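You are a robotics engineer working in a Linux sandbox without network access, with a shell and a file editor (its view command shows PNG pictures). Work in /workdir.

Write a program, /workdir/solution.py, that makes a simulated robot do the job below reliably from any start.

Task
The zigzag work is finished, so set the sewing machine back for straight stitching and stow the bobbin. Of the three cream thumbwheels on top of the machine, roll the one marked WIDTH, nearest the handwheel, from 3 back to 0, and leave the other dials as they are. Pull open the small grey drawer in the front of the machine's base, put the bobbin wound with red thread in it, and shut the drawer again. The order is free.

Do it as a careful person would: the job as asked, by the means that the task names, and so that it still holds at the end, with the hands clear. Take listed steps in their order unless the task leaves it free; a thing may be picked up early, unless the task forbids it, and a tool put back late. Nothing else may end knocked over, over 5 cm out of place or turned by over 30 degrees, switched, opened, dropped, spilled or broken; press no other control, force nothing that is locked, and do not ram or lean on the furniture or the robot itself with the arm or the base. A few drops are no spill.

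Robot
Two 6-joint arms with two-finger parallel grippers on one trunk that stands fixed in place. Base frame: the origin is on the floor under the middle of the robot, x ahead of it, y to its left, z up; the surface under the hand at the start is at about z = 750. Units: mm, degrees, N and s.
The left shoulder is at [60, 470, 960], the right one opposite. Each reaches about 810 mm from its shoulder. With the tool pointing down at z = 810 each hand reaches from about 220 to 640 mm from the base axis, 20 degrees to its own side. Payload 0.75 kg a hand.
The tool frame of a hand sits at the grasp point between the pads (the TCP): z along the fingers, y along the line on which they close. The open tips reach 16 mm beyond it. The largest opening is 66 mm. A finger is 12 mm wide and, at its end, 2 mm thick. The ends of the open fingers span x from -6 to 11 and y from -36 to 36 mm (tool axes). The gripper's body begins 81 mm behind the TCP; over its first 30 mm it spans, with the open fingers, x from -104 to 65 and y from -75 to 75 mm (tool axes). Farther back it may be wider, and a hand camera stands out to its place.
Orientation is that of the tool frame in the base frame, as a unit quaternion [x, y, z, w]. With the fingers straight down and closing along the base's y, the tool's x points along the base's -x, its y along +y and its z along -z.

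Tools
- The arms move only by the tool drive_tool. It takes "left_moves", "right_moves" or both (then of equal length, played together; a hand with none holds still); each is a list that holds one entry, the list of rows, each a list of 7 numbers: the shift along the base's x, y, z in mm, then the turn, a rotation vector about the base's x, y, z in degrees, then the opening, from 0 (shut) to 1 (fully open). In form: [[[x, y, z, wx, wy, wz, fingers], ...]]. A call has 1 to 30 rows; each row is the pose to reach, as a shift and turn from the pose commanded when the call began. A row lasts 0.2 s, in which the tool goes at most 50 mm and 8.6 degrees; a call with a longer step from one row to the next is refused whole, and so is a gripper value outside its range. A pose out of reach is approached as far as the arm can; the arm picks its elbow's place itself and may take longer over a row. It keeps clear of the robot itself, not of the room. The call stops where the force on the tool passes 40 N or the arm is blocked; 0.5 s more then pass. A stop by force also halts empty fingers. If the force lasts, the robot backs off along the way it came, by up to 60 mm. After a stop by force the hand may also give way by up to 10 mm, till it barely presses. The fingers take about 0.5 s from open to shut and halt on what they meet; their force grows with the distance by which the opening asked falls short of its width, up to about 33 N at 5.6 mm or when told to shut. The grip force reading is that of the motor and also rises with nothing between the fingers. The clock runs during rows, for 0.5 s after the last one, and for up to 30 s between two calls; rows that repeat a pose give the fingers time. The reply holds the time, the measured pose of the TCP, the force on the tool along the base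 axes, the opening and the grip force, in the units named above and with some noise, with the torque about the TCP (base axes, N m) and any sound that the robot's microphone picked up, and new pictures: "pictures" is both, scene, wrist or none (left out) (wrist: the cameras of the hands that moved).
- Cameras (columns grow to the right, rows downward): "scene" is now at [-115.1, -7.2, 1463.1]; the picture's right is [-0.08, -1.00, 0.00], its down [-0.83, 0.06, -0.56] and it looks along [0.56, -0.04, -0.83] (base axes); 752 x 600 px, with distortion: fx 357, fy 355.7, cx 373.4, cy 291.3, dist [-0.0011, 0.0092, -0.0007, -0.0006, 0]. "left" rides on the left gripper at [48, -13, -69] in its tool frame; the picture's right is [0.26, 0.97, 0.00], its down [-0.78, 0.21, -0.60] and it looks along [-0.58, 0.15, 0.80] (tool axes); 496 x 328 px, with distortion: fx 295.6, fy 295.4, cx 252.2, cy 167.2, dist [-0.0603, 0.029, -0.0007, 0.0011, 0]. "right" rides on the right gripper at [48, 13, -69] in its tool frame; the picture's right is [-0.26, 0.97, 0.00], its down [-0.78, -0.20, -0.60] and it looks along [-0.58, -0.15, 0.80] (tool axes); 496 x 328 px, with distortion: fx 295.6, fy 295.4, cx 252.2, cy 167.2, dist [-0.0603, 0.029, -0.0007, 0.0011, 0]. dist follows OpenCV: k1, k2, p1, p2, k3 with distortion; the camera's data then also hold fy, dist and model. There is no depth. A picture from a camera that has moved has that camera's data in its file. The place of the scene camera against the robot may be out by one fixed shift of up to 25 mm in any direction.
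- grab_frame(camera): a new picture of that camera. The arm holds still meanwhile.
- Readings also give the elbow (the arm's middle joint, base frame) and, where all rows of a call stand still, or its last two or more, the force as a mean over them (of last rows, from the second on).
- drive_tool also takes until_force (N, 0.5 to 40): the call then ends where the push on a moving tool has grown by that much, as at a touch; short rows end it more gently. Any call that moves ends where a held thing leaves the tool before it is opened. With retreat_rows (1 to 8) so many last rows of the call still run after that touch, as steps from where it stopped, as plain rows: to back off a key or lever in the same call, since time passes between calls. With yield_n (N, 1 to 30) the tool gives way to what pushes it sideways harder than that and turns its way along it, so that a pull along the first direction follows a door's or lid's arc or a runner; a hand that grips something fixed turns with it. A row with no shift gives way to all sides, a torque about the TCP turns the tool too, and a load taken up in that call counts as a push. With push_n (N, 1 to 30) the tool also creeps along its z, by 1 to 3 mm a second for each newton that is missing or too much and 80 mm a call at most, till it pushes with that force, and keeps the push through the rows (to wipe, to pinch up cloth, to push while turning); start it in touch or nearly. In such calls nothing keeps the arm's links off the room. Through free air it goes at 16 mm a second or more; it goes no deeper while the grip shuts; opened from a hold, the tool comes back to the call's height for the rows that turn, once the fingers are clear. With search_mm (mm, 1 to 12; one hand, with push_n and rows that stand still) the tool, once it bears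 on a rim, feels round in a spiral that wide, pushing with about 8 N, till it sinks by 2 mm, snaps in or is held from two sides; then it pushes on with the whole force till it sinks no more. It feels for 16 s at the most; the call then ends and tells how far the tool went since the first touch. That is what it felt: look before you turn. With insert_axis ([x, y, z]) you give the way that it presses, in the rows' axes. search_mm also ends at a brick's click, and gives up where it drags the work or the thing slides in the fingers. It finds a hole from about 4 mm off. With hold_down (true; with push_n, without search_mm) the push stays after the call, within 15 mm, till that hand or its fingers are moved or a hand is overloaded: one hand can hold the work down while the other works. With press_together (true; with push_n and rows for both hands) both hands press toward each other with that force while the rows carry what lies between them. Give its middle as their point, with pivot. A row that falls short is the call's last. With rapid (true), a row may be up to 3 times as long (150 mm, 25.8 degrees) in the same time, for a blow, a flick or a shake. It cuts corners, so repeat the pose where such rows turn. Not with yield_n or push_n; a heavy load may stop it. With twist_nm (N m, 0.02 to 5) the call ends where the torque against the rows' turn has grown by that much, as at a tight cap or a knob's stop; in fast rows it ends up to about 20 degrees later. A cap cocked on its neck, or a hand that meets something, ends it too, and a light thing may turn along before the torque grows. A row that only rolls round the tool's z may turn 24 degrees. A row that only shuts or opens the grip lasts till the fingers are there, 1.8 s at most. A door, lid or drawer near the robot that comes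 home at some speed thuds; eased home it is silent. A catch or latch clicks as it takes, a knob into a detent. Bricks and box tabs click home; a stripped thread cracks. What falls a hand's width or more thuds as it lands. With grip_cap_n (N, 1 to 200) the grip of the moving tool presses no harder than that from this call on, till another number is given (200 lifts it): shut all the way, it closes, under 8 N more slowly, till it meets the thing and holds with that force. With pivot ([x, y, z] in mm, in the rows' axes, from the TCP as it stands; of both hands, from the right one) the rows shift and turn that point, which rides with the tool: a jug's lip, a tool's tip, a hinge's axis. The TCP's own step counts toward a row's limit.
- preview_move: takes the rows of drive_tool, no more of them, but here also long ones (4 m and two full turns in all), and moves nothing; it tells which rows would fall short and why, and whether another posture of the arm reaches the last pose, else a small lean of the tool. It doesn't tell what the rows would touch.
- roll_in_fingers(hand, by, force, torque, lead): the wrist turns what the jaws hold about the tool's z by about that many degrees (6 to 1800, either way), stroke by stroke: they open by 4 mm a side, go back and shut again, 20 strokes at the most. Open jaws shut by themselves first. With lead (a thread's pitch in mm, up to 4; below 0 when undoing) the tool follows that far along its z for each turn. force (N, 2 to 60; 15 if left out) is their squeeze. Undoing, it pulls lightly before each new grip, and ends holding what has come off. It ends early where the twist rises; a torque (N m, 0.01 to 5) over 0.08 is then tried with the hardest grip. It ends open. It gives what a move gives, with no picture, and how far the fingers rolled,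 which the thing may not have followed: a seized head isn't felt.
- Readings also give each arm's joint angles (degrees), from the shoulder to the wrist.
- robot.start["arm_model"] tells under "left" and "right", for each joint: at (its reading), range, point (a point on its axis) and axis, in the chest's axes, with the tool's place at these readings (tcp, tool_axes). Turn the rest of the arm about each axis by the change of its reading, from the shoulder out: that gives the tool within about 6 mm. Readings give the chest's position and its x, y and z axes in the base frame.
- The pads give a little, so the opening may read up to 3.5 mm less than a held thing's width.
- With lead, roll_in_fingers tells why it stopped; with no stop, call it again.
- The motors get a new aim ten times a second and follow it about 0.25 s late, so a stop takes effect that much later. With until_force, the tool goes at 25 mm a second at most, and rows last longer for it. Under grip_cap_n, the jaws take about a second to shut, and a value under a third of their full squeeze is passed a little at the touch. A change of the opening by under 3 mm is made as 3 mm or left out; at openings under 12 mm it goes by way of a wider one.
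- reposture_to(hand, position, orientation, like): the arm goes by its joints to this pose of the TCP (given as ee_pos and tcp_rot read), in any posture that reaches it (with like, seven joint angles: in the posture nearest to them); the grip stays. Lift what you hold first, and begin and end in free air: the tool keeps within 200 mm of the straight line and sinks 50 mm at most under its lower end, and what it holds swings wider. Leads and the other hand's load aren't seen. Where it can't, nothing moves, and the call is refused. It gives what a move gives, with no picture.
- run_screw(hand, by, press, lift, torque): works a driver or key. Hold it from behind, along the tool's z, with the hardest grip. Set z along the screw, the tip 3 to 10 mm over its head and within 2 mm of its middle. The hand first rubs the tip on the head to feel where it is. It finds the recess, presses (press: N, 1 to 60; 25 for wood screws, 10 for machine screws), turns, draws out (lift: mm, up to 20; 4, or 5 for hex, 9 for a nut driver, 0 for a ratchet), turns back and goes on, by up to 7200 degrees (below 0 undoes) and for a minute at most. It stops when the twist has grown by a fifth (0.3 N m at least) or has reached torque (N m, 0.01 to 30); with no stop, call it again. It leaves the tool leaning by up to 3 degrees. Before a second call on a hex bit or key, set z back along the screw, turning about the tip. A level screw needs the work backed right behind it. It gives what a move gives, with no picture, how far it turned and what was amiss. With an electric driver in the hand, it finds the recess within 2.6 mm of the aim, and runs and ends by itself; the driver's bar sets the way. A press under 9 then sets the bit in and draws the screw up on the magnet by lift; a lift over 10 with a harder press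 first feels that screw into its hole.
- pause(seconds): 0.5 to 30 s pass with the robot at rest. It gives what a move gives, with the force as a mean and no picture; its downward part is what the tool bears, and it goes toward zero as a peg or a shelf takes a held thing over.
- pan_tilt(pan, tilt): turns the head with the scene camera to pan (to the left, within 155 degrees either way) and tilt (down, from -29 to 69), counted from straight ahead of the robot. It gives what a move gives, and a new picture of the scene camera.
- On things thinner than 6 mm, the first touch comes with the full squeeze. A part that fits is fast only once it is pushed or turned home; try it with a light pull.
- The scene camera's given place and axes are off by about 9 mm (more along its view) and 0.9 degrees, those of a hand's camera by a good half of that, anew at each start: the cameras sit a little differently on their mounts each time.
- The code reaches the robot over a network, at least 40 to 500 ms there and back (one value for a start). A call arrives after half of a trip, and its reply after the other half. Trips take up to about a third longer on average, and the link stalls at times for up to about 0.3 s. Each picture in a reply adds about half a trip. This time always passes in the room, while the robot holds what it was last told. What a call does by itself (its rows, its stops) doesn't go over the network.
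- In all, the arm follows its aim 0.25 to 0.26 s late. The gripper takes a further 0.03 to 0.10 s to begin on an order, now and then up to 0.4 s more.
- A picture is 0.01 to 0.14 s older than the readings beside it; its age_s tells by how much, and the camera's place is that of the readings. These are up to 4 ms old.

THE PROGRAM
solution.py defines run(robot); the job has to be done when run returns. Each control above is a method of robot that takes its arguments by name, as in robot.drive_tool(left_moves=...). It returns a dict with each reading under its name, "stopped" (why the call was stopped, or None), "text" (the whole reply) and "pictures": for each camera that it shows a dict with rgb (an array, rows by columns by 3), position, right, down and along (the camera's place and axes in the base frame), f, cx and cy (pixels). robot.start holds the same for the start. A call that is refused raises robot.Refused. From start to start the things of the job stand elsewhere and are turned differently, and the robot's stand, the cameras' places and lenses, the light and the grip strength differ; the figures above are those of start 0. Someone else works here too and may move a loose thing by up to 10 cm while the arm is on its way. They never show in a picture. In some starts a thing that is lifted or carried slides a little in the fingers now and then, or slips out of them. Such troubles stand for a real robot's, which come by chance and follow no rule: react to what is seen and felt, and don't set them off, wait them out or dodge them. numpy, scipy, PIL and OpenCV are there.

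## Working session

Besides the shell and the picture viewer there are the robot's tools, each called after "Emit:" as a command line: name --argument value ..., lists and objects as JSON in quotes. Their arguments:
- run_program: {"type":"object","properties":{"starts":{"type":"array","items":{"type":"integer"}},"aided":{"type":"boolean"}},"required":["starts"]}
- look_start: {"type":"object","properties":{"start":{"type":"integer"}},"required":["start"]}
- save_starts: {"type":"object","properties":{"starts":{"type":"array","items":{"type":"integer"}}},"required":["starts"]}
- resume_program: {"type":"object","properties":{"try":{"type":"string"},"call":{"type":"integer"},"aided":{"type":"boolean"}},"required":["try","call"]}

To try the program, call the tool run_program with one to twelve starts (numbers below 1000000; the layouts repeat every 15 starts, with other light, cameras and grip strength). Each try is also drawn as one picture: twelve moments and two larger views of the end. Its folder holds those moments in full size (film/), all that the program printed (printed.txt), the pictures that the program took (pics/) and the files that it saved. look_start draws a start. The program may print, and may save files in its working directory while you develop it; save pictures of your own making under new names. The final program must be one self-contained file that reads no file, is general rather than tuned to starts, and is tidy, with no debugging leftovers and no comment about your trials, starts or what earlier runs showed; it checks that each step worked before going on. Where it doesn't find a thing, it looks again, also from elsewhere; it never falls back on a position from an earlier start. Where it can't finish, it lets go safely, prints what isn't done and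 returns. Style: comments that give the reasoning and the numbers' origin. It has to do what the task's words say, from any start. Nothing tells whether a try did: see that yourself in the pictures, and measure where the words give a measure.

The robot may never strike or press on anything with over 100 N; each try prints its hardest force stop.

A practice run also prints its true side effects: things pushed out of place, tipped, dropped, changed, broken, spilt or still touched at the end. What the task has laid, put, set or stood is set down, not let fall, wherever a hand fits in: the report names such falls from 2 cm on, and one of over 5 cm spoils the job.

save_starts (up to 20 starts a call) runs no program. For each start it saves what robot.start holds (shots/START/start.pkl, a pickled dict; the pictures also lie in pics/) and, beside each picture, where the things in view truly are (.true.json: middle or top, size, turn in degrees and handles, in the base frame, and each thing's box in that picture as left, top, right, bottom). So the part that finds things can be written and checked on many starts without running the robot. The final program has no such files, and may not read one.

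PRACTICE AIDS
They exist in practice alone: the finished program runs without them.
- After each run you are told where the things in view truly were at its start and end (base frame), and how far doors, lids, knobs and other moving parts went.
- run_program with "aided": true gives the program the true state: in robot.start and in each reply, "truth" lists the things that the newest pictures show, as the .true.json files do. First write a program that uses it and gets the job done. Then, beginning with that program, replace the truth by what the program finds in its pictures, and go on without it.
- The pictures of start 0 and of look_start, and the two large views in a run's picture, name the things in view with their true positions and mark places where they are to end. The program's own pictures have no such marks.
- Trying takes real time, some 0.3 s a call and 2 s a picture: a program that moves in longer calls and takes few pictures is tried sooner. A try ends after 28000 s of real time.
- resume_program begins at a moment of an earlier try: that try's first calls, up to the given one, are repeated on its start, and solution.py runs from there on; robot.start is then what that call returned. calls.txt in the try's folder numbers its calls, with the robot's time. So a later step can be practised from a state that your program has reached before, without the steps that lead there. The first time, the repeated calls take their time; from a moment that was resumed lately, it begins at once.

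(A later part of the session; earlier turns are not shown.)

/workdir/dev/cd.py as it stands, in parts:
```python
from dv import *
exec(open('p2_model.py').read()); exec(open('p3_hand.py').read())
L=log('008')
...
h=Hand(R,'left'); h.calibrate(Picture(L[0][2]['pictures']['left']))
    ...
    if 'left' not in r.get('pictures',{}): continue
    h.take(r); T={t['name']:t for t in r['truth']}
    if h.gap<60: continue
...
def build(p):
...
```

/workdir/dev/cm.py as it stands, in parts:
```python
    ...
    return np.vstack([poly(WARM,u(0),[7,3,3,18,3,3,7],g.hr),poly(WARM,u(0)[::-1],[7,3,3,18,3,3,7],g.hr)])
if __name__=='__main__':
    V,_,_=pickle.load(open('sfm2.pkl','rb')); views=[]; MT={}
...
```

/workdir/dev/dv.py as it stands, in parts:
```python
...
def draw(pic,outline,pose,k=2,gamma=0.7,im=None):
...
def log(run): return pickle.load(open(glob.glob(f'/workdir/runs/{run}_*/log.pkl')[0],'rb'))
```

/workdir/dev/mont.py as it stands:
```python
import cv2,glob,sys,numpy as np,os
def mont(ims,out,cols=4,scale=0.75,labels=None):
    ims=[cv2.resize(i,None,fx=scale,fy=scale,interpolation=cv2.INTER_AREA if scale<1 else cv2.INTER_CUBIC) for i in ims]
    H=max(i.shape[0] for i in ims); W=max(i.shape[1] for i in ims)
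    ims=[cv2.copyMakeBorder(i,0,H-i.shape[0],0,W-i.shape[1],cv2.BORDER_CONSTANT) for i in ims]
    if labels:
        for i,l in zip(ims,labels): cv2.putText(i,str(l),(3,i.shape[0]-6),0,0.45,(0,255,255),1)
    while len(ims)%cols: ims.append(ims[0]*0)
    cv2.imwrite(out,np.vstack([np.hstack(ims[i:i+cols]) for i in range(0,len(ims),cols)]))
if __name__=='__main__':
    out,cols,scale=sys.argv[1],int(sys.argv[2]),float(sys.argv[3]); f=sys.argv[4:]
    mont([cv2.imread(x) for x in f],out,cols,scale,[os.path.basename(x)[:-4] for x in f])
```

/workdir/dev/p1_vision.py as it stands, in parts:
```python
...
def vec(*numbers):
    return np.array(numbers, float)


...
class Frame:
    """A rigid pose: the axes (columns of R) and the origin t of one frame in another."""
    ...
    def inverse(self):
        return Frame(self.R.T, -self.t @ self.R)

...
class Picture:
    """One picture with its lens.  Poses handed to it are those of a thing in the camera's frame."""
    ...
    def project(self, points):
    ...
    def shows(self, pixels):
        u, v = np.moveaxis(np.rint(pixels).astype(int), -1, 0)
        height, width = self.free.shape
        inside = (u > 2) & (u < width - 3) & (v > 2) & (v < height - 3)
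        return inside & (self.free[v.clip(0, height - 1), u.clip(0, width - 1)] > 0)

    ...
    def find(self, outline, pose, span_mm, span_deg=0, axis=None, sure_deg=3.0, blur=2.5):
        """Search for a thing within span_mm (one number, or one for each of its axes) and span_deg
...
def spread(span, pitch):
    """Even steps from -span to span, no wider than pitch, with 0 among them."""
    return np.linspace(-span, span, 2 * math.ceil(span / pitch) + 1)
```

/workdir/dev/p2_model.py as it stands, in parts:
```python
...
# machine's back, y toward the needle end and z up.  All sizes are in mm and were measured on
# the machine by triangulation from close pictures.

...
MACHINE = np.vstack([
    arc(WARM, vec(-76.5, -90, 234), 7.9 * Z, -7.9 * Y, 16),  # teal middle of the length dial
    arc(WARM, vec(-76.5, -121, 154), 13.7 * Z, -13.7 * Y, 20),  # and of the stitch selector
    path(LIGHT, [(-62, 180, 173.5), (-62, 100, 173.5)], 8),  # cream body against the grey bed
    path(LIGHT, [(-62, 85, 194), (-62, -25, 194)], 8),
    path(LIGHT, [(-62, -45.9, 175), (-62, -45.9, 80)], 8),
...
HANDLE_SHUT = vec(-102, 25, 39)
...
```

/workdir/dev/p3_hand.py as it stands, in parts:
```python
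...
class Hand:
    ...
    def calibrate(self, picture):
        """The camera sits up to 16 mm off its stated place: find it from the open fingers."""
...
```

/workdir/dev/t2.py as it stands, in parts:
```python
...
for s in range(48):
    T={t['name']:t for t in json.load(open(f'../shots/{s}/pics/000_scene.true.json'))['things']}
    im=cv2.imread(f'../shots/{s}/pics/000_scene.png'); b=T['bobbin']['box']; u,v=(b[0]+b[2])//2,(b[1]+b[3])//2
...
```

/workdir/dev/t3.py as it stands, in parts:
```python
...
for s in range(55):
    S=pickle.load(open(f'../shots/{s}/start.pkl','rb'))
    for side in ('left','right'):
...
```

View /workdir/v/a.png

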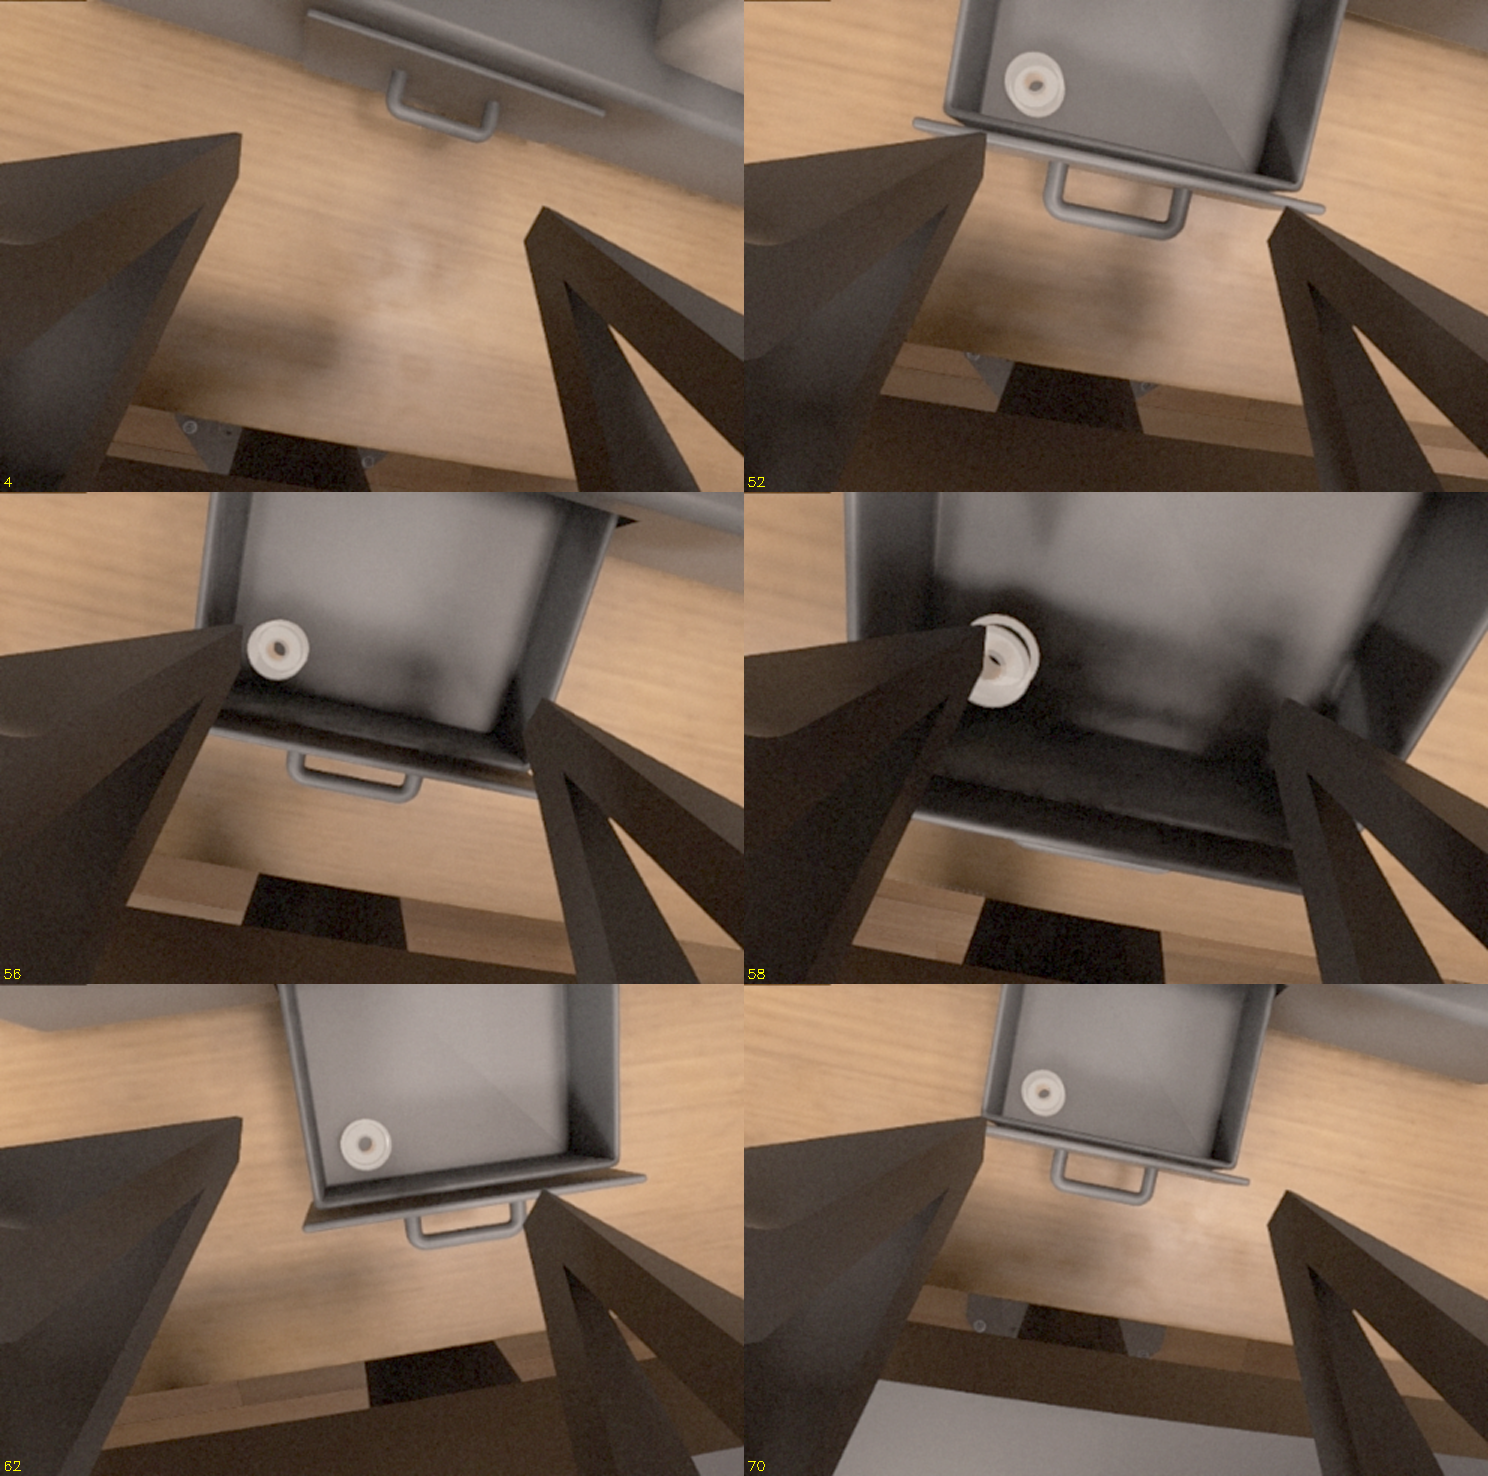

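```bash
cd /workdir/dev && python3 - <<'EOF'
from dv import *
L=log('008'); S=set()
for n,kw,r in L:
    for t in r.get('truth') or []:
        if 'drawer' in t['name'] and 'now' not in t or 'bobbin' in t['name'] and 'cover' not in t['name']: S.add(str({a:b for a,b in t.items() if a!='box'}))
for s in sorted(S): print(s)
EOF
sed -i "s/T={t\['name'\]:t for t in r\['truth'\]}/T={t['name']:t for t in r['truth'] if 'now' in t}/" cd.py; python3 cd.py
```

```text
{'name': 'accessory drawer', 'top': [345.0, 25.0, 770.0], 'size': [112.0, 112.0], 'yaw': -90.0}
{'name': 'accessory drawer', 'top': [348.0, 25.0, 770.0], 'size': [112.0, 112.0], 'yaw': -90.0}
{'name': 'accessory drawer', 'top': [354.0, 25.0, 770.0], 'size': [112.0, 112.0], 'yaw': -90.0}
{'name': 'accessory drawer', 'top': [355.0, 25.0, 770.0], 'size': [112.0, 112.0], 'yaw': -90.0}
{'name': 'accessory drawer', 'top': [357.0, 25.0, 770.0], 'size': [112.0, 112.0], 'yaw': -90.0}
{'name': 'accessory drawer', 'top': [363.0, 25.0, 770.0], 'size': [112.0, 112.0], 'yaw': -90.0}
{'name': 'accessory drawer', 'top': [364.0, 25.0, 770.0], 'size': [112.0, 112.0], 'yaw': -90.0}
{'name': 'accessory drawer', 'top': [371.0, 25.0, 770.0], 'size': [112.0, 112.0], 'yaw': -90.0}
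{'name': 'accessory drawer', 'top': [372.0, 25.0, 770.0], 'size': [112.0, 112.0], 'yaw': -90.0}
{'name': 'accessory drawer', 'top': [373.0, 25.0, 770.0], 'size': [112.0, 112.0], 'yaw': -90.0}
{'name': 'accessory drawer', 'top': [374.0, 25.0, 770.0], 'size': [112.0, 112.0], 'yaw': -90.0}
{'name': 'accessory drawer', 'top': [380.0, 25.0, 770.0], 'size': [112.0, 112.0], 'yaw': -90.0}
{'name': 'accessory drawer', 'top': [384.0, 25.0, 770.0], 'size': [112.0, 112.0], 'yaw': -90.0}
{'name': 'accessory drawer', 'top': [385.0, 25.0, 770.0], 'size': [112.0, 112.0], 'yaw': -90.0}
{'name': 'accessory drawer', 'top': [389.0, 25.0, 770.0], 'size': [112.0, 112.0], 'yaw': -90.0}
{'name': 'accessory drawer', 'top': [390.0, 25.0, 770.0], 'size': [112.0, 112.0], 'yaw': -90.0}
{'name': 'accessory drawer', 'top': [393.0, 25.0, 770.0], 'size': [112.0, 112.0], 'yaw': -90.0}
{'name': 'accessory drawer', 'top': [398.0, 25.0, 770.0], 'size': [112.0, 112.0], 'yaw': -90.0}
{'name': 'accessory drawer', 'top': [399.0, 25.0, 770.0], 'size': [112.0, 112.0], 'yaw': -90.0}
{'name': 'bobbin', 'centre': [305.0, 61.0, 776.0], 'size': [20.0, 20.0, 12.0], 'yaw': -90.0, 'tilt': 0, 'foot_top_z': [770.0, 782.0]}
{'name': 'bobbin', 'centre': [306.0, 61.0, 776.0], 'size': [20.0, 20.0, 12.0], 'yaw': -90.0, 'tilt': 0, 'foot_top_z': [770.0, 782.0]}
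{'name': 'bobbin', 'centre': [309.0, 61.0, 776.0], 'size': [20.0, 20.0, 12.0], 'yaw': -90.0, 'tilt': 0, 'foot_top_z': [770.0, 782.0]}
{'name': 'bobbin', 'centre': [315.0, 61.0, 776.0], 'size': [20.0, 20.0, 12.0], 'yaw': -90.0, 'tilt': 0, 'foot_top_z': [770.0, 782.0]}
{'name': 'bobbin', 'centre': [318.0, 61.0, 776.0], 'size': [20.0, 20.0, 12.0], 'yaw': -90.0, 'tilt': 0, 'foot_top_z': [770.0, 782.0]}
{'name': 'bobbin', 'centre': [324.0, 61.0, 776.0], 'size': [20.0, 20.0, 12.0], 'yaw': -90.0, 'tilt': 0, 'foot_top_z': [770.0, 782.0]}
{'name': 'bobbin', 'centre': [325.0, 61.0, 776.0], 'size': [20.0, 20.0, 12.0], 'yaw': -90.0, 'tilt': 0, 'foot_top_z': [770.0, 782.0]}
{'name': 'bobbin', 'centre': [332.0, 61.0, 776.0], 'size': [20.0, 20.0, 12.0], 'yaw': -90.0, 'tilt': 0, 'foot_top_z': [770.0, 782.0]}
{'name': 'bobbin', 'centre': [333.0, 61.0, 776.0], 'size': [20.0, 20.0, 12.0], 'yaw': -90.0, 'tilt': 0, 'foot_top_z': [770.0, 782.0]}
{'name': 'bobbin', 'centre': [334.0, 61.0, 776.0], 'size': [20.0, 20.0, 12.0], 'yaw': -90.0, 'tilt': 0, 'foot_top_z': [770.0, 782.0]}
{'name': 'bobbin', 'centre': [335.0, 61.0, 776.0], 'size': [20.0, 20.0, 12.0], 'yaw': -90.0, 'tilt': 0, 'foot_top_z': [770.0, 782.0]}
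{'name': 'bobbin', 'centre': [341.0, 61.0, 776.0], 'size': [20.0, 20.0, 12.0], 'yaw': -90.0, 'tilt': 0, 'foot_top_z': [770.0, 782.0]}
{'name': 'bobbin', 'centre': [345.0, 61.0, 776.0], 'size': [20.0, 20.0, 12.0], 'yaw': -90.0, 'tilt': 0, 'foot_top_z': [770.0, 782.0]}
{'name': 'bobbin', 'centre': [350.0, 61.0, 776.0], 'size': [20.0, 20.0, 12.0], 'yaw': -90.0, 'tilt': 0, 'foot_top_z': [770.0, 782.0]}
{'name': 'bobbin', 'centre': [353.0, 61.0, 776.0], 'size': [20.0, 20.0, 12.0], 'yaw': -90.0, 'tilt': 0, 'foot_top_z': [770.0, 782.0]}
{'name': 'bobbin', 'centre': [354.0, 61.0, 776.0], 'size': [20.0, 20.0, 12.0], 'yaw': -90.0, 'tilt': 0, 'foot_top_z': [770.0, 782.0]}
{'name': 'bobbin', 'centre': [359.0, 61.0, 776.0], 'size': [20.0, 20.0, 12.0], 'yaw': -90.0, 'tilt': 0, 'foot_top_z': [770.0, 782.0]}
{'name': 'bobbin', 'centre': [360.0, 61.0, 776.0], 'size': [20.0, 20.0, 12.0], 'yaw': -90.0, 'tilt': 0, 'foot_top_z': [770.0, 782.0]}
{'name': 'bobbin', 'centre': [363.0, 61.0, 776.0], 'size': [20.0, 20.0, 12.0], 'yaw': -90.0, 'tilt': 0, 'foot_top_z': [770.0, 782.0]}
{'name': 'bobbin', 'centre': [364.0, 61.0, 776.0], 'size': [20.0, 20.0, 12.0], 'yaw': -90.0, 'tilt': 0, 'foot_top_z': [770.0, 782.0]}
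{'name': 'bobbin', 'centre': [369.0, 61.0, 776.0], 'size': [20.0, 20.0, 12.0], 'yaw': -90.0, 'tilt': 0, 'foot_top_z': [770.0, 782.0]}
{'name': 'bobbin', 'centre': [371.0, 61.0, 776.0], 'size': [20.0, 20.0, 12.0], 'yaw': -90.0, 'tilt': 0, 'foot_top_z': [770.0, 782.0]}
{'name': 'bobbin', 'centre': [372.0, 61.0, 776.0], 'size': [20.0, 20.0, 12.0], 'yaw': -90.0, 'tilt': 0, 'foot_top_z': [770.0, 782.0]}
{'name': 'bobbin', 'centre': [378.0, 61.0, 776.0], 'size': [20.0, 20.0, 12.0], 'yaw': -90.0, 'tilt': 0, 'foot_top_z': [770.0, 782.0]}
{'name': 'bobbin', 'centre': [382.0, 61.0, 776.0], 'size': [20.0, 20.0, 12.0], 'yaw': -90.0, 'tilt': 0, 'foot_top_z': [770.0, 782.0]}
{'name': 'bobbin', 'centre': [399.0, 322.0, 756.0], 'size': [20.0, 20.0, 12.0], 'yaw': 144.0, 'tilt': 0, 'foot_top_z': [750.0, 762.0]}
{'name': 'bobbin', 'centre': [404.0, 141.0, 814.0], 'size': [20.0, 20.0, 12.0], 'yaw': -90.0, 'tilt': 0, 'foot_top_z': [808.0, 820.0]}
   calibrate left 1.0 [ 48.2 -15.6 -68.8]
2 0.0 1.0 1.0 [-68.4  29.7 101. ] [-64.   28.6 101.8]
4 0.0 1.0 1.0 [-41.1  -0.1  48.3] [-39.7  -0.3  48.9]
6 0.0 1.0 1.0 [-11.7  -2.3  26.9] [-12.   -2.2  25.9]
8 0.0 1.021505376344086 0.9489795918367347 [-4.5  0.9  4.8] [-5.1  0.9  4.2]
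12 0.0 0.9354838709677419 0.9489795918367347 [ 1.7 -1.3 -0.3] [ 0.8 -0.9 -0.9]
36 84.5 0.9438202247191011 0.9081632653061225 [-3.1 -0.1 -3.8] [-3.   0.1 -2.3]
38 84.5 0.9897959183673469 1.0 [-5.5  5.9 32.8] [-4.8  4.4 33.3]
41 84.5 0.9489795918367347 1.0 [-2.6  4.1 72.8] [ 0.1  1.  71.8]
44 84.5 0.8877551020408163 1.0 [40.1  3.9 74.7] [40.6  0.9 72.4]
46 84.5 0.35714285714285715 1.0 [55.6  6.6 32.9] [44.1  1.5 19.5]
49 84.5 0.9565217391304348 0.9387755102040817 [27.1 42.8 92.6] [30.7 39.3 91.7]
52 84.5 1.0 0.6020408163265306 [ 17.4 -39.3  98.2] [ 18.2 -41.4  92. ]
55 84.5 0.9795918367346939 1.0 [ -4.9   5.  135.1] [ -0.8   0.1 132.1]
58 84.5 1.0 1.0 [-16.5   4.3  35.5] [-15.8   2.6  36.7]
59 84.5 1.0 1.0 [-16.4   4.2  35.4] [-15.6   2.4  36.9]
62 84.5 0.9591836734693877 1.0 [-3.3 -1.8  6.1] [-3.3 -2.1  7. ]
66 84.5 0.8901098901098901 0.9285714285714286 [ 0.8 -0.4 -1.3] [ 0.9 -0.5  0.1]
99 0.1 0.9897959183673469 1.0 [-25.3   0.5  28.3] [-25.2   0.6  28.1]
```

```bash
cd /workdir/dev && cat >> cd.py <<'EOF'
P.update(sx=41.5,sy=36,sz=-7,by=58,bx=23)
ov=[v for v in ov]
P,poses=calibrate(build,P,ov,(3,1.5),reaches=(8,6,4,3,2.5,2.5),fixed=('sz','sy'),psig=3)
mont([draw(v[0],build(P),p,1.5) for v,p in list(zip(ov,poses))[1:10]],'../v/a.png',3,0.7)
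for v,p in zip(ov,poses): print((h.mount@p).inverse().t,(h.mount@v[1]).inverse().t)
EOF
python3 cd.py | tail -22
```

```text
62 84.5 0.9591836734693877 1.0 [-3.3 -1.8  6.1] [-3.3 -2.1  7. ]
66 84.5 0.8901098901098901 0.9285714285714286 [ 0.8 -0.4 -1.3] [ 0.9 -0.5  0.1]
99 0.1 0.9897959183673469 1.0 [-25.3   0.5  28.3] [-25.2   0.6  28.1]
reach 8 n 1531 mad 0.75 rms 2.54
reach 6 n 1535 mad 0.5 rms 1.63
reach 4 n 1494 mad 0.5 rms 1.03
reach 3 n 1475 mad 0.5 rms 0.79
reach 2.5 n 1458 mad 0.25 rms 0.7
reach 2.5 n 1458 mad 0.25 rms 0.69
w=22.28(0.08), c=4.55(0.11), r=3.05(0.02), bx=23.40(0.13), by=59.66(0.20), bz=12.40(0.41), fx=19.61(0.17), fz=23.54(0.51), sx=42.51(0.14), sr=10.58(0.08), hr=2.81(0.12)
[-3.2 -0.2 -4. ] [-3.1 -0.1 -3.8]
[-5.   6.1 31.5] [-5.5  5.9 32.8]
[-0.9  1.  72.6] [-2.6  4.1 72.8]
[39.1  3.2 73. ] [40.1  3.9 74.7]
[44.7  0.6 21.7] [44.1  1.5 19.5]
[28.4 41.3 91.3] [27.1 42.8 92.6]
[ 17.9 -39.7  95.1] [ 17.4 -39.3  98.2]
[ -3.1   2.  133.3] [ -4.9   5.  135.1]
[-16.2   3.   36.1] [-16.5   4.3  35.5]
[-16.2   2.9  36.1] [-16.4   4.2  35.4]
[-3.6 -1.8  5.2] [-3.3 -1.8  6.1]
[ 0.9 -0.5 -1. ] [ 0.8 -0.4 -1.3]
```

View /workdir/v/a.png

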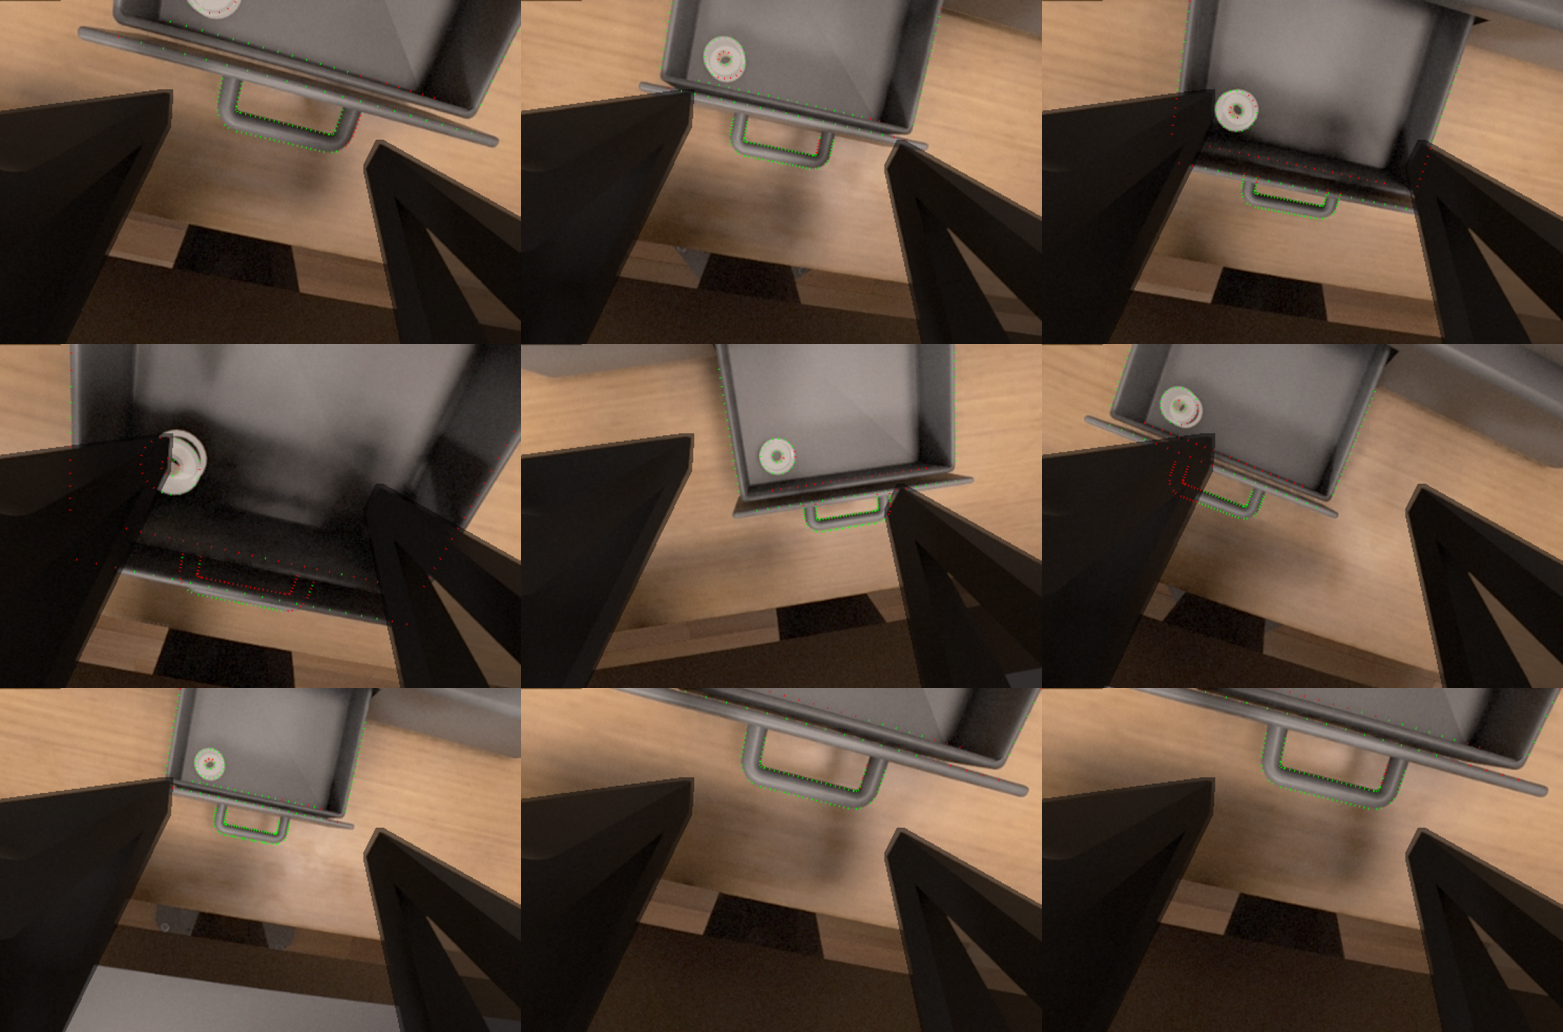

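```bash
cd /workdir/dev && cat > t4.py <<'EOF'
from dv import *
exec(open('p2_model.py').read())
def planes(pic):
    r,g,b=np.moveaxis(np.log(cv2.GaussianBlur(pic.rgb,(0,0),0.6)+12),-1,0)
    return r-2*g+b, r-b
def spots(pic,table,centre,span,pitch=2.5):
    red,warm=planes(pic)
    xs,ys=np.meshgrid(centre[0]+spread(span[0],pitch),centre[1]+spread(span[1],pitch),indexing='ij')
    P=np.stack([xs,ys,0*xs],-1); eye=table.inverse().t
    to=(eye-P)*[1,1,0]; to/=np.linalg.norm(to,axis=-1,keepdims=True)+1e-9; side=np.cross(Z,to)
    def sample(plane,radius,z,angles):
        out=[]
        for a in np.radians(angles):
            px=pic.project(table(P+radius*(np.cos(a)*to+np.sin(a)*side)+z*Z))
            out.append(np.where(pic.shows(px),cv2.remap(plane,px.astype(np.float32),None,cv2.INTER_LINEAR),np.nan))
        return np.array(out)
    ring=np.arange(0,360,36)
    rr=np.sort(sample(red,21,6,ring),axis=0); rw=np.sort(sample(warm,21,6,ring),axis=0)
    R=sample(red,9,4.5,(-35,0,35)).mean(0)-rr[8]
    G=rw[3]-np.sort(sample(warm,6.5,12,np.arange(0,360,60)),axis=0)[4]
    return P,R,G
if __name__=='__main__':
  res=[]
  for s in range(55):
    S=pickle.load(open(f'../shots/{s}/start.pkl','rb')); TT=json.load(open(f'../shots/{s}/pics/000_scene.true.json'))['things']; T={t['name']:t for t in TT}
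    pic=Picture(S['pictures']['scene'])
    seen,q,v=pic.find(MACHINE,pic.camera.inverse()@Frame(np.eye(3),(500,0,750)),(150,300,0),20,axis=Z,sure_deg=1.5,blur=2.0)
    t0=time.time(); P,R,G=spots(pic,seen,(0,100),(280,650))
    sc=np.nan_to_num(np.minimum(R/.3,G/.3),nan=-9); out=[]
    M0=vec(*T['accessory drawer']['handles'][0])-HANDLE_SHUT; tb=vec(*T['bobbin']['centre'])-M0
    for k in range(3):
        i=np.unravel_index(sc.argmax(),sc.shape); out.append('%s %.2f (%.2f %.2f)'%(P[i][:2].round(),sc[i],R[i],G[i])); 
        if k==0: e=P[i][:2]-tb[:2]
        sc[np.linalg.norm(P-P[i],axis=-1)<25]=-9
    print(s,tb[:2],'err',e,*out,'%.1fs'%(time.time()-t0))
EOF
python3 t4.py
```

```text
0 [-51. 322.] err [-1.5  0.5] [-52. 322.] 1.40 (0.43 0.42) [ 265. -395.] 0.75 (0.23 0.24) [ 205. -405.] 0.19 (0.06 0.06) 0.2s
1 [-65. 315.] err [0.  2.5] [-65. 318.] 0.93 (0.28 0.32) [ 260. -392.] 0.82 (0.25 0.35) [ 200. -405.] 0.15 (0.07 0.05) 0.2s
2 [-32. 368.] err [ 2.  -0.5] [-30. 368.] 1.20 (0.36 0.37) [ 262. -395.] 0.78 (0.23 0.26) [ 202. -398.] 0.13 (0.04 0.05) 0.2s
3 [-35. 309.] err [ 0.  -1.5] [-35. 308.] 1.23 (0.37 0.41) [ 268. -398.] 0.84 (0.25 0.26) [ 260. -475.] 0.13 (0.04 0.05) 0.2s
4 [-45. 368.] err [ 2.5 -0.5] [-42. 368.] 1.18 (0.36 0.35) [ 262. -398.] 0.92 (0.28 0.32) [ 260. -475.] 0.17 (0.05 0.06) 0.2s
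5 [-31. 392.] err [-1.5  0.5] [-32. 392.] 1.09 (0.33 0.37) [ 262. -392.] 0.71 (0.21 0.38) [ 262. -470.] 0.17 (0.05 0.05) 0.2s
6 [-35. 388.] err [ 2.5 -0.5] [-32. 388.] 1.32 (0.45 0.40) [ 262. -398.] 0.80 (0.26 0.24) [ 202. -405.] 0.20 (0.06 0.06) 0.2s
7 [-45. 396.] err [ 2.5 -1. ] [-42. 395.] 1.08 (0.32 0.35) [ 260. -398.] 0.85 (0.25 0.32) [ 200. -405.] 0.10 (0.03 0.03) 0.2s
8 [-47. 379.] err [2. 1.] [-45. 380.] 1.02 (0.31 0.31) [ 255. -465.] 0.16 (0.05 0.05) [ 195. -398.] 0.14 (0.04 0.04) 0.2s
9 [-36. 364.] err [-1.5  1. ] [-38. 365.] 1.08 (0.36 0.32) [ 262. -390.] 0.74 (0.22 0.32) [ 262. -468.] 0.13 (0.04 0.04) 0.2s
10 [-50. 307.] err [2.5 0.5] [-48. 308.] 1.08 (0.37 0.33) [ 262. -395.] 0.74 (0.22 0.30) [ 200. -405.] 0.19 (0.06 0.06) 0.2s
11 [-34. 289.] err [ 296.5 -681.5] [ 262. -392.] 0.80 (0.24 0.28) [-32. 290.] 0.79 (0.24 0.30) [ 200. -405.] 0.08 (0.02 0.02) 0.2s
12 [-45. 356.] err [ 0. -1.] [-45. 355.] 1.26 (0.38 0.42) [ 265. -395.] 0.90 (0.27 0.30) [ 262. -470.] 0.16 (0.05 0.06) 0.2s
13 [-63. 276.] err [5.5 1.5] [-58. 278.] 0.85 (0.25 0.26) [ 260. -400.] 0.80 (0.24 0.25) [ 255. -475.] 0.14 (0.04 0.06) 0.2s
14 [-59. 317.] err [1.5 0.5] [-58. 318.] 1.15 (0.35 0.37) [ 265. -392.] 0.86 (0.26 0.37) [ 202. -402.] 0.25 (0.08 0.08) 0.2s
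15 [-51. 322.] err [-1.5  0.5] [-52. 322.] 1.22 (0.39 0.37) [ 265. -398.] 0.80 (0.24 0.24) [ 205. -405.] 0.15 (0.09 0.04) 0.2s
16 [-65. 315.] err [7.5 0. ] [-58. 315.] 0.75 (0.23 0.29) [ 260. -405.] 0.73 (0.22 0.23) [ -35. -100.] 0.09 (0.03 0.03) 0.2s
17 [-32. 368.] err [ 2.  -0.5] [-30. 368.] 1.14 (0.42 0.34) [ 262. -398.] 0.80 (0.24 0.25) [ 198. -405.] 0.10 (0.03 0.03) 0.2s
18 [-35. 309.] err [ 0.  -1.5] [-35. 308.] 1.45 (0.44 0.44) [ 265. -398.] 0.86 (0.26 0.33) [ 205. -405.] 0.19 (0.06 0.06) 0.2s
19 [-45. 368.] err [-2.5  2. ] [-48. 370.] 1.03 (0.31 0.35) [ 262. -390.] 0.76 (0.23 0.30) [-258.  660.] 0.09 (0.03 0.03) 0.2s
20 [-31. 392.] err [1.  0.5] [-30. 392.] 1.20 (0.42 0.36) [ 262. -395.] 0.65 (0.19 0.24) [ 255. -472.] 0.19 (0.06 0.07) 0.2s
21 [-35. 388.] err [0. 2.] [-35. 390.] 0.91 (0.27 0.32) [ 262. -392.] 0.83 (0.26 0.25) [-102. -380.] 0.11 (0.03 0.04) 0.2s
22 [-45. 396.] err [0.  1.5] [-45. 398.] 1.39 (0.56 0.42) [ 262. -392.] 0.81 (0.24 0.46) [ 260. -470.] 0.16 (0.05 0.06) 0.2s
23 [-47. 379.] err [ 2.  -1.5] [-45. 378.] 1.17 (0.35 0.37) [ 258. -395.] 0.65 (0.19 0.27) [ 268. -470.] 0.22 (0.07 0.23) 0.2s
24 [-36. 364.] err [ 1.  -1.5] [-35. 362.] 0.85 (0.26 0.32) [ 262. -395.] 0.76 (0.23 0.24) [-102. -408.] 0.08 (0.03 0.03) 0.2s
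25 [-50. 307.] err [-2.5  0.5] [-52. 308.] 1.36 (0.42 0.41) [ 265. -390.] 0.73 (0.22 0.31) [ 205. -398.] 0.17 (0.05 0.05) 0.2s
26 [-34. 289.] err [-1.  1.] [-35. 290.] 1.20 (0.36 0.37) [ 265. -395.] 0.71 (0.21 0.24) [ 260. -470.] 0.22 (0.09 0.07) 0.2s
27 [-45. 356.] err [0.  1.5] [-45. 358.] 1.38 (0.45 0.42) [ 265. -395.] 0.78 (0.23 0.38) [ 202. -405.] 0.17 (0.05 0.09) 0.2s
28 [-63. 276.] err [0.5 1.5] [-62. 278.] 1.10 (0.33 0.35) [ 265. -395.] 0.80 (0.24 0.26) [230. 665.] 0.11 (0.04 0.03) 0.2s
29 [-59. 317.] err [-1.   0.5] [-60. 318.] 1.33 (0.40 0.41) [ 265. -392.] 0.76 (0.23 0.23) [ 262. -468.] 0.17 (0.05 0.06) 0.2s
30 [-51. 322.] err [1.  0.5] [-50. 322.] 1.14 (0.34 0.35) [ 260. -395.] 0.82 (0.25 0.29) [ 195. -398.] 0.16 (0.05 0.05) 0.2s
31 [-65. 315.] err [0.  2.5] [-65. 318.] 1.16 (0.36 0.35) [ 262. -398.] 0.74 (0.22 0.27) [ 202. -405.] 0.11 (0.03 0.05) 0.2s
32 [-32. 368.] err [2. 2.] [-30. 370.] 0.93 (0.28 0.28) [ 262. -395.] 0.79 (0.24 0.24) [ 202. -402.] 0.16 (0.05 0.05) 0.2s
33 [-35. 309.] err [ 0.  -1.5] [-35. 308.] 1.14 (0.34 0.40) [ 265. -395.] 0.86 (0.26 0.30) [ 202. -405.] 0.19 (0.06 0.07) 0.2s
34 [-45. 368.] err [0. 2.] [-45. 370.] 1.08 (0.34 0.33) [ 265. -395.] 0.73 (0.22 0.24) [ 265. -470.] 0.09 (0.03 0.03) 0.2s
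35 [-31. 392.] err [ 6. -2.] [-25. 390.] 0.89 (0.27 0.29) [ 260. -400.] 0.71 (0.22 0.21) [ 192. -398.] 0.10 (0.03 0.04) 0.2s
36 [-35. 388.] err [ 2.5 -0.5] [-32. 388.] 1.18 (0.36 0.35) [ 262. -398.] 0.79 (0.24 0.29) [ 202. -408.] 0.16 (0.06 0.05) 0.2s
37 [-45. 396.] err [0.  1.5] [-45. 398.] 1.35 (0.60 0.41) [ 265. -392.] 0.73 (0.22 0.48) [ 205. -402.] 0.14 (0.04 0.07) 0.2s
38 [-47. 379.] err [ 4.5 -1.5] [-42. 378.] 0.96 (0.29 0.30) [ 250. -395.] 0.31 (0.10 0.09) [-148.  655.] 0.09 (0.05 0.03) 0.2s
39 [-36. 364.] err [ 1.  -1.5] [-35. 362.] 1.27 (0.38 0.42) [ 262. -398.] 0.91 (0.27 0.29) [ 200. -405.] 0.20 (0.06 0.10) 0.2s
40 [-50. 307.] err [0.  0.5] [-50. 308.] 1.32 (0.40 0.41) [ 262. -400.] 0.79 (0.24 0.25) [ 200. -410.] 0.12 (0.04 0.04) 0.2s
41 [-34. 289.] err [ 1.5 -1.5] [-32. 288.] 1.32 (0.40 0.40) [ 265. -395.] 0.80 (0.24 0.25) [ 200. -408.] 0.15 (0.04 0.05) 0.2s
42 [-45. 356.] err [ 2.5 -1. ] [-42. 355.] 1.08 (0.33 0.32) [ 262. -400.] 0.80 (0.24 0.31) [ 202. -410.] 0.16 (0.05 0.05) 0.2s
43 [-63. 276.] err [3.  1.5] [-60. 278.] 1.08 (0.33 0.35) [ 260. -398.] 0.68 (0.20 0.28) [ 255. -468.] 0.13 (0.04 0.06) 0.2s
44 [-59. 317.] err [1.5 0.5] [-58. 318.] 1.15 (0.34 0.39) [ 262. -395.] 0.82 (0.25 0.25) [ 200. -400.] 0.09 (0.03 0.05) 0.2s
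45 [-51. 322.] err [-1.5  0.5] [-52. 322.] 1.35 (0.42 0.40) [ 265. -395.] 0.79 (0.24 0.30) [ 205. -402.] 0.15 (0.05 0.04) 0.2s
46 [-65. 315.] err [0. 0.] [-65. 315.] 1.27 (0.38 0.40) [ 262. -395.] 0.82 (0.25 0.29) [ 202. -402.] 0.20 (0.06 0.06) 0.2s
47 [-32. 368.] err [-0.5  2. ] [-32. 370.] 1.11 (0.37 0.33) [ 262. -395.] 0.75 (0.25 0.22) [ 258. -472.] 0.15 (0.05 0.05) 0.2s
48 [-35. 309.] err [0. 1.] [-35. 310.] 1.22 (0.37 0.39) [ 262. -392.] 0.73 (0.22 0.43) [ 202. -400.] 0.22 (0.07 0.10) 0.2s
49 [-45. 368.] err [ 2.5 -0.5] [-42. 368.] 0.98 (0.29 0.33) [ 262. -395.] 0.74 (0.22 0.27) [ 255. -472.] 0.20 (0.06 0.06) 0.2s
50 [-31. 392.] err [3.5 0.5] [-28. 392.] 0.97 (0.29 0.32) [ 262. -398.] 0.76 (0.23 0.27) [ 200. -402.] 0.20 (0.06 0.08) 0.2s
51 [-35. 388.] err [ 2.5 -0.5] [-32. 388.] 1.30 (0.42 0.39) [ 262. -398.] 0.82 (0.25 0.36) [ 202. -405.] 0.14 (0.04 0.05) 0.2s
52 [-45. 396.] err [2.5 1.5] [-42. 398.] 1.17 (0.39 0.35) [ 265. -395.] 0.87 (0.27 0.26) [ 202. -400.] 0.21 (0.06 0.08) 0.2s
53 [-47. 379.] err [ 4.5 -1.5] [-42. 378.] 0.97 (0.29 0.30) [ 255. -395.] 0.64 (0.19 0.26) [-148.  655.] 0.10 (0.05 0.03) 0.2s
54 [-36. 364.] err [-1.5  1. ] [-38. 365.] 1.25 (0.44 0.38) [ 265. -392.] 0.87 (0.26 0.28) [ 202. -400.] 0.20 (0.06 0.10) 0.2s
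```

```bash
cd /workdir/dev && cat > t5.py <<'EOF'
from t4 import *
ims=[]
for s in (0,12,22,37,45,27):
    S=pickle.load(open(f'../shots/{s}/start.pkl','rb')); pic=Picture(S['pictures']['scene'])
    seen,q,v=pic.find(MACHINE,pic.camera.inverse()@Frame(np.eye(3),(500,0,750)),(150,300,0),20,axis=Z,sure_deg=1.5,blur=2.0)
    u,v=pic.project(seen(vec(262,-395,6))).astype(int); ims.append(cv2.resize(pic.rgb[v-25:v+35,u-30:u+40,::-1].astype(np.uint8),None,fx=6,fy=6,interpolation=cv2.INTER_CUBIC))
for s in (0,12,22): ims.append(cv2.imread(f'../shots/{s}/pics/000_right.png')[:,:420])
mont(ims,'../v/a.png',3,1)
EOF
python3 t5.py
```

```text
(no output)
```

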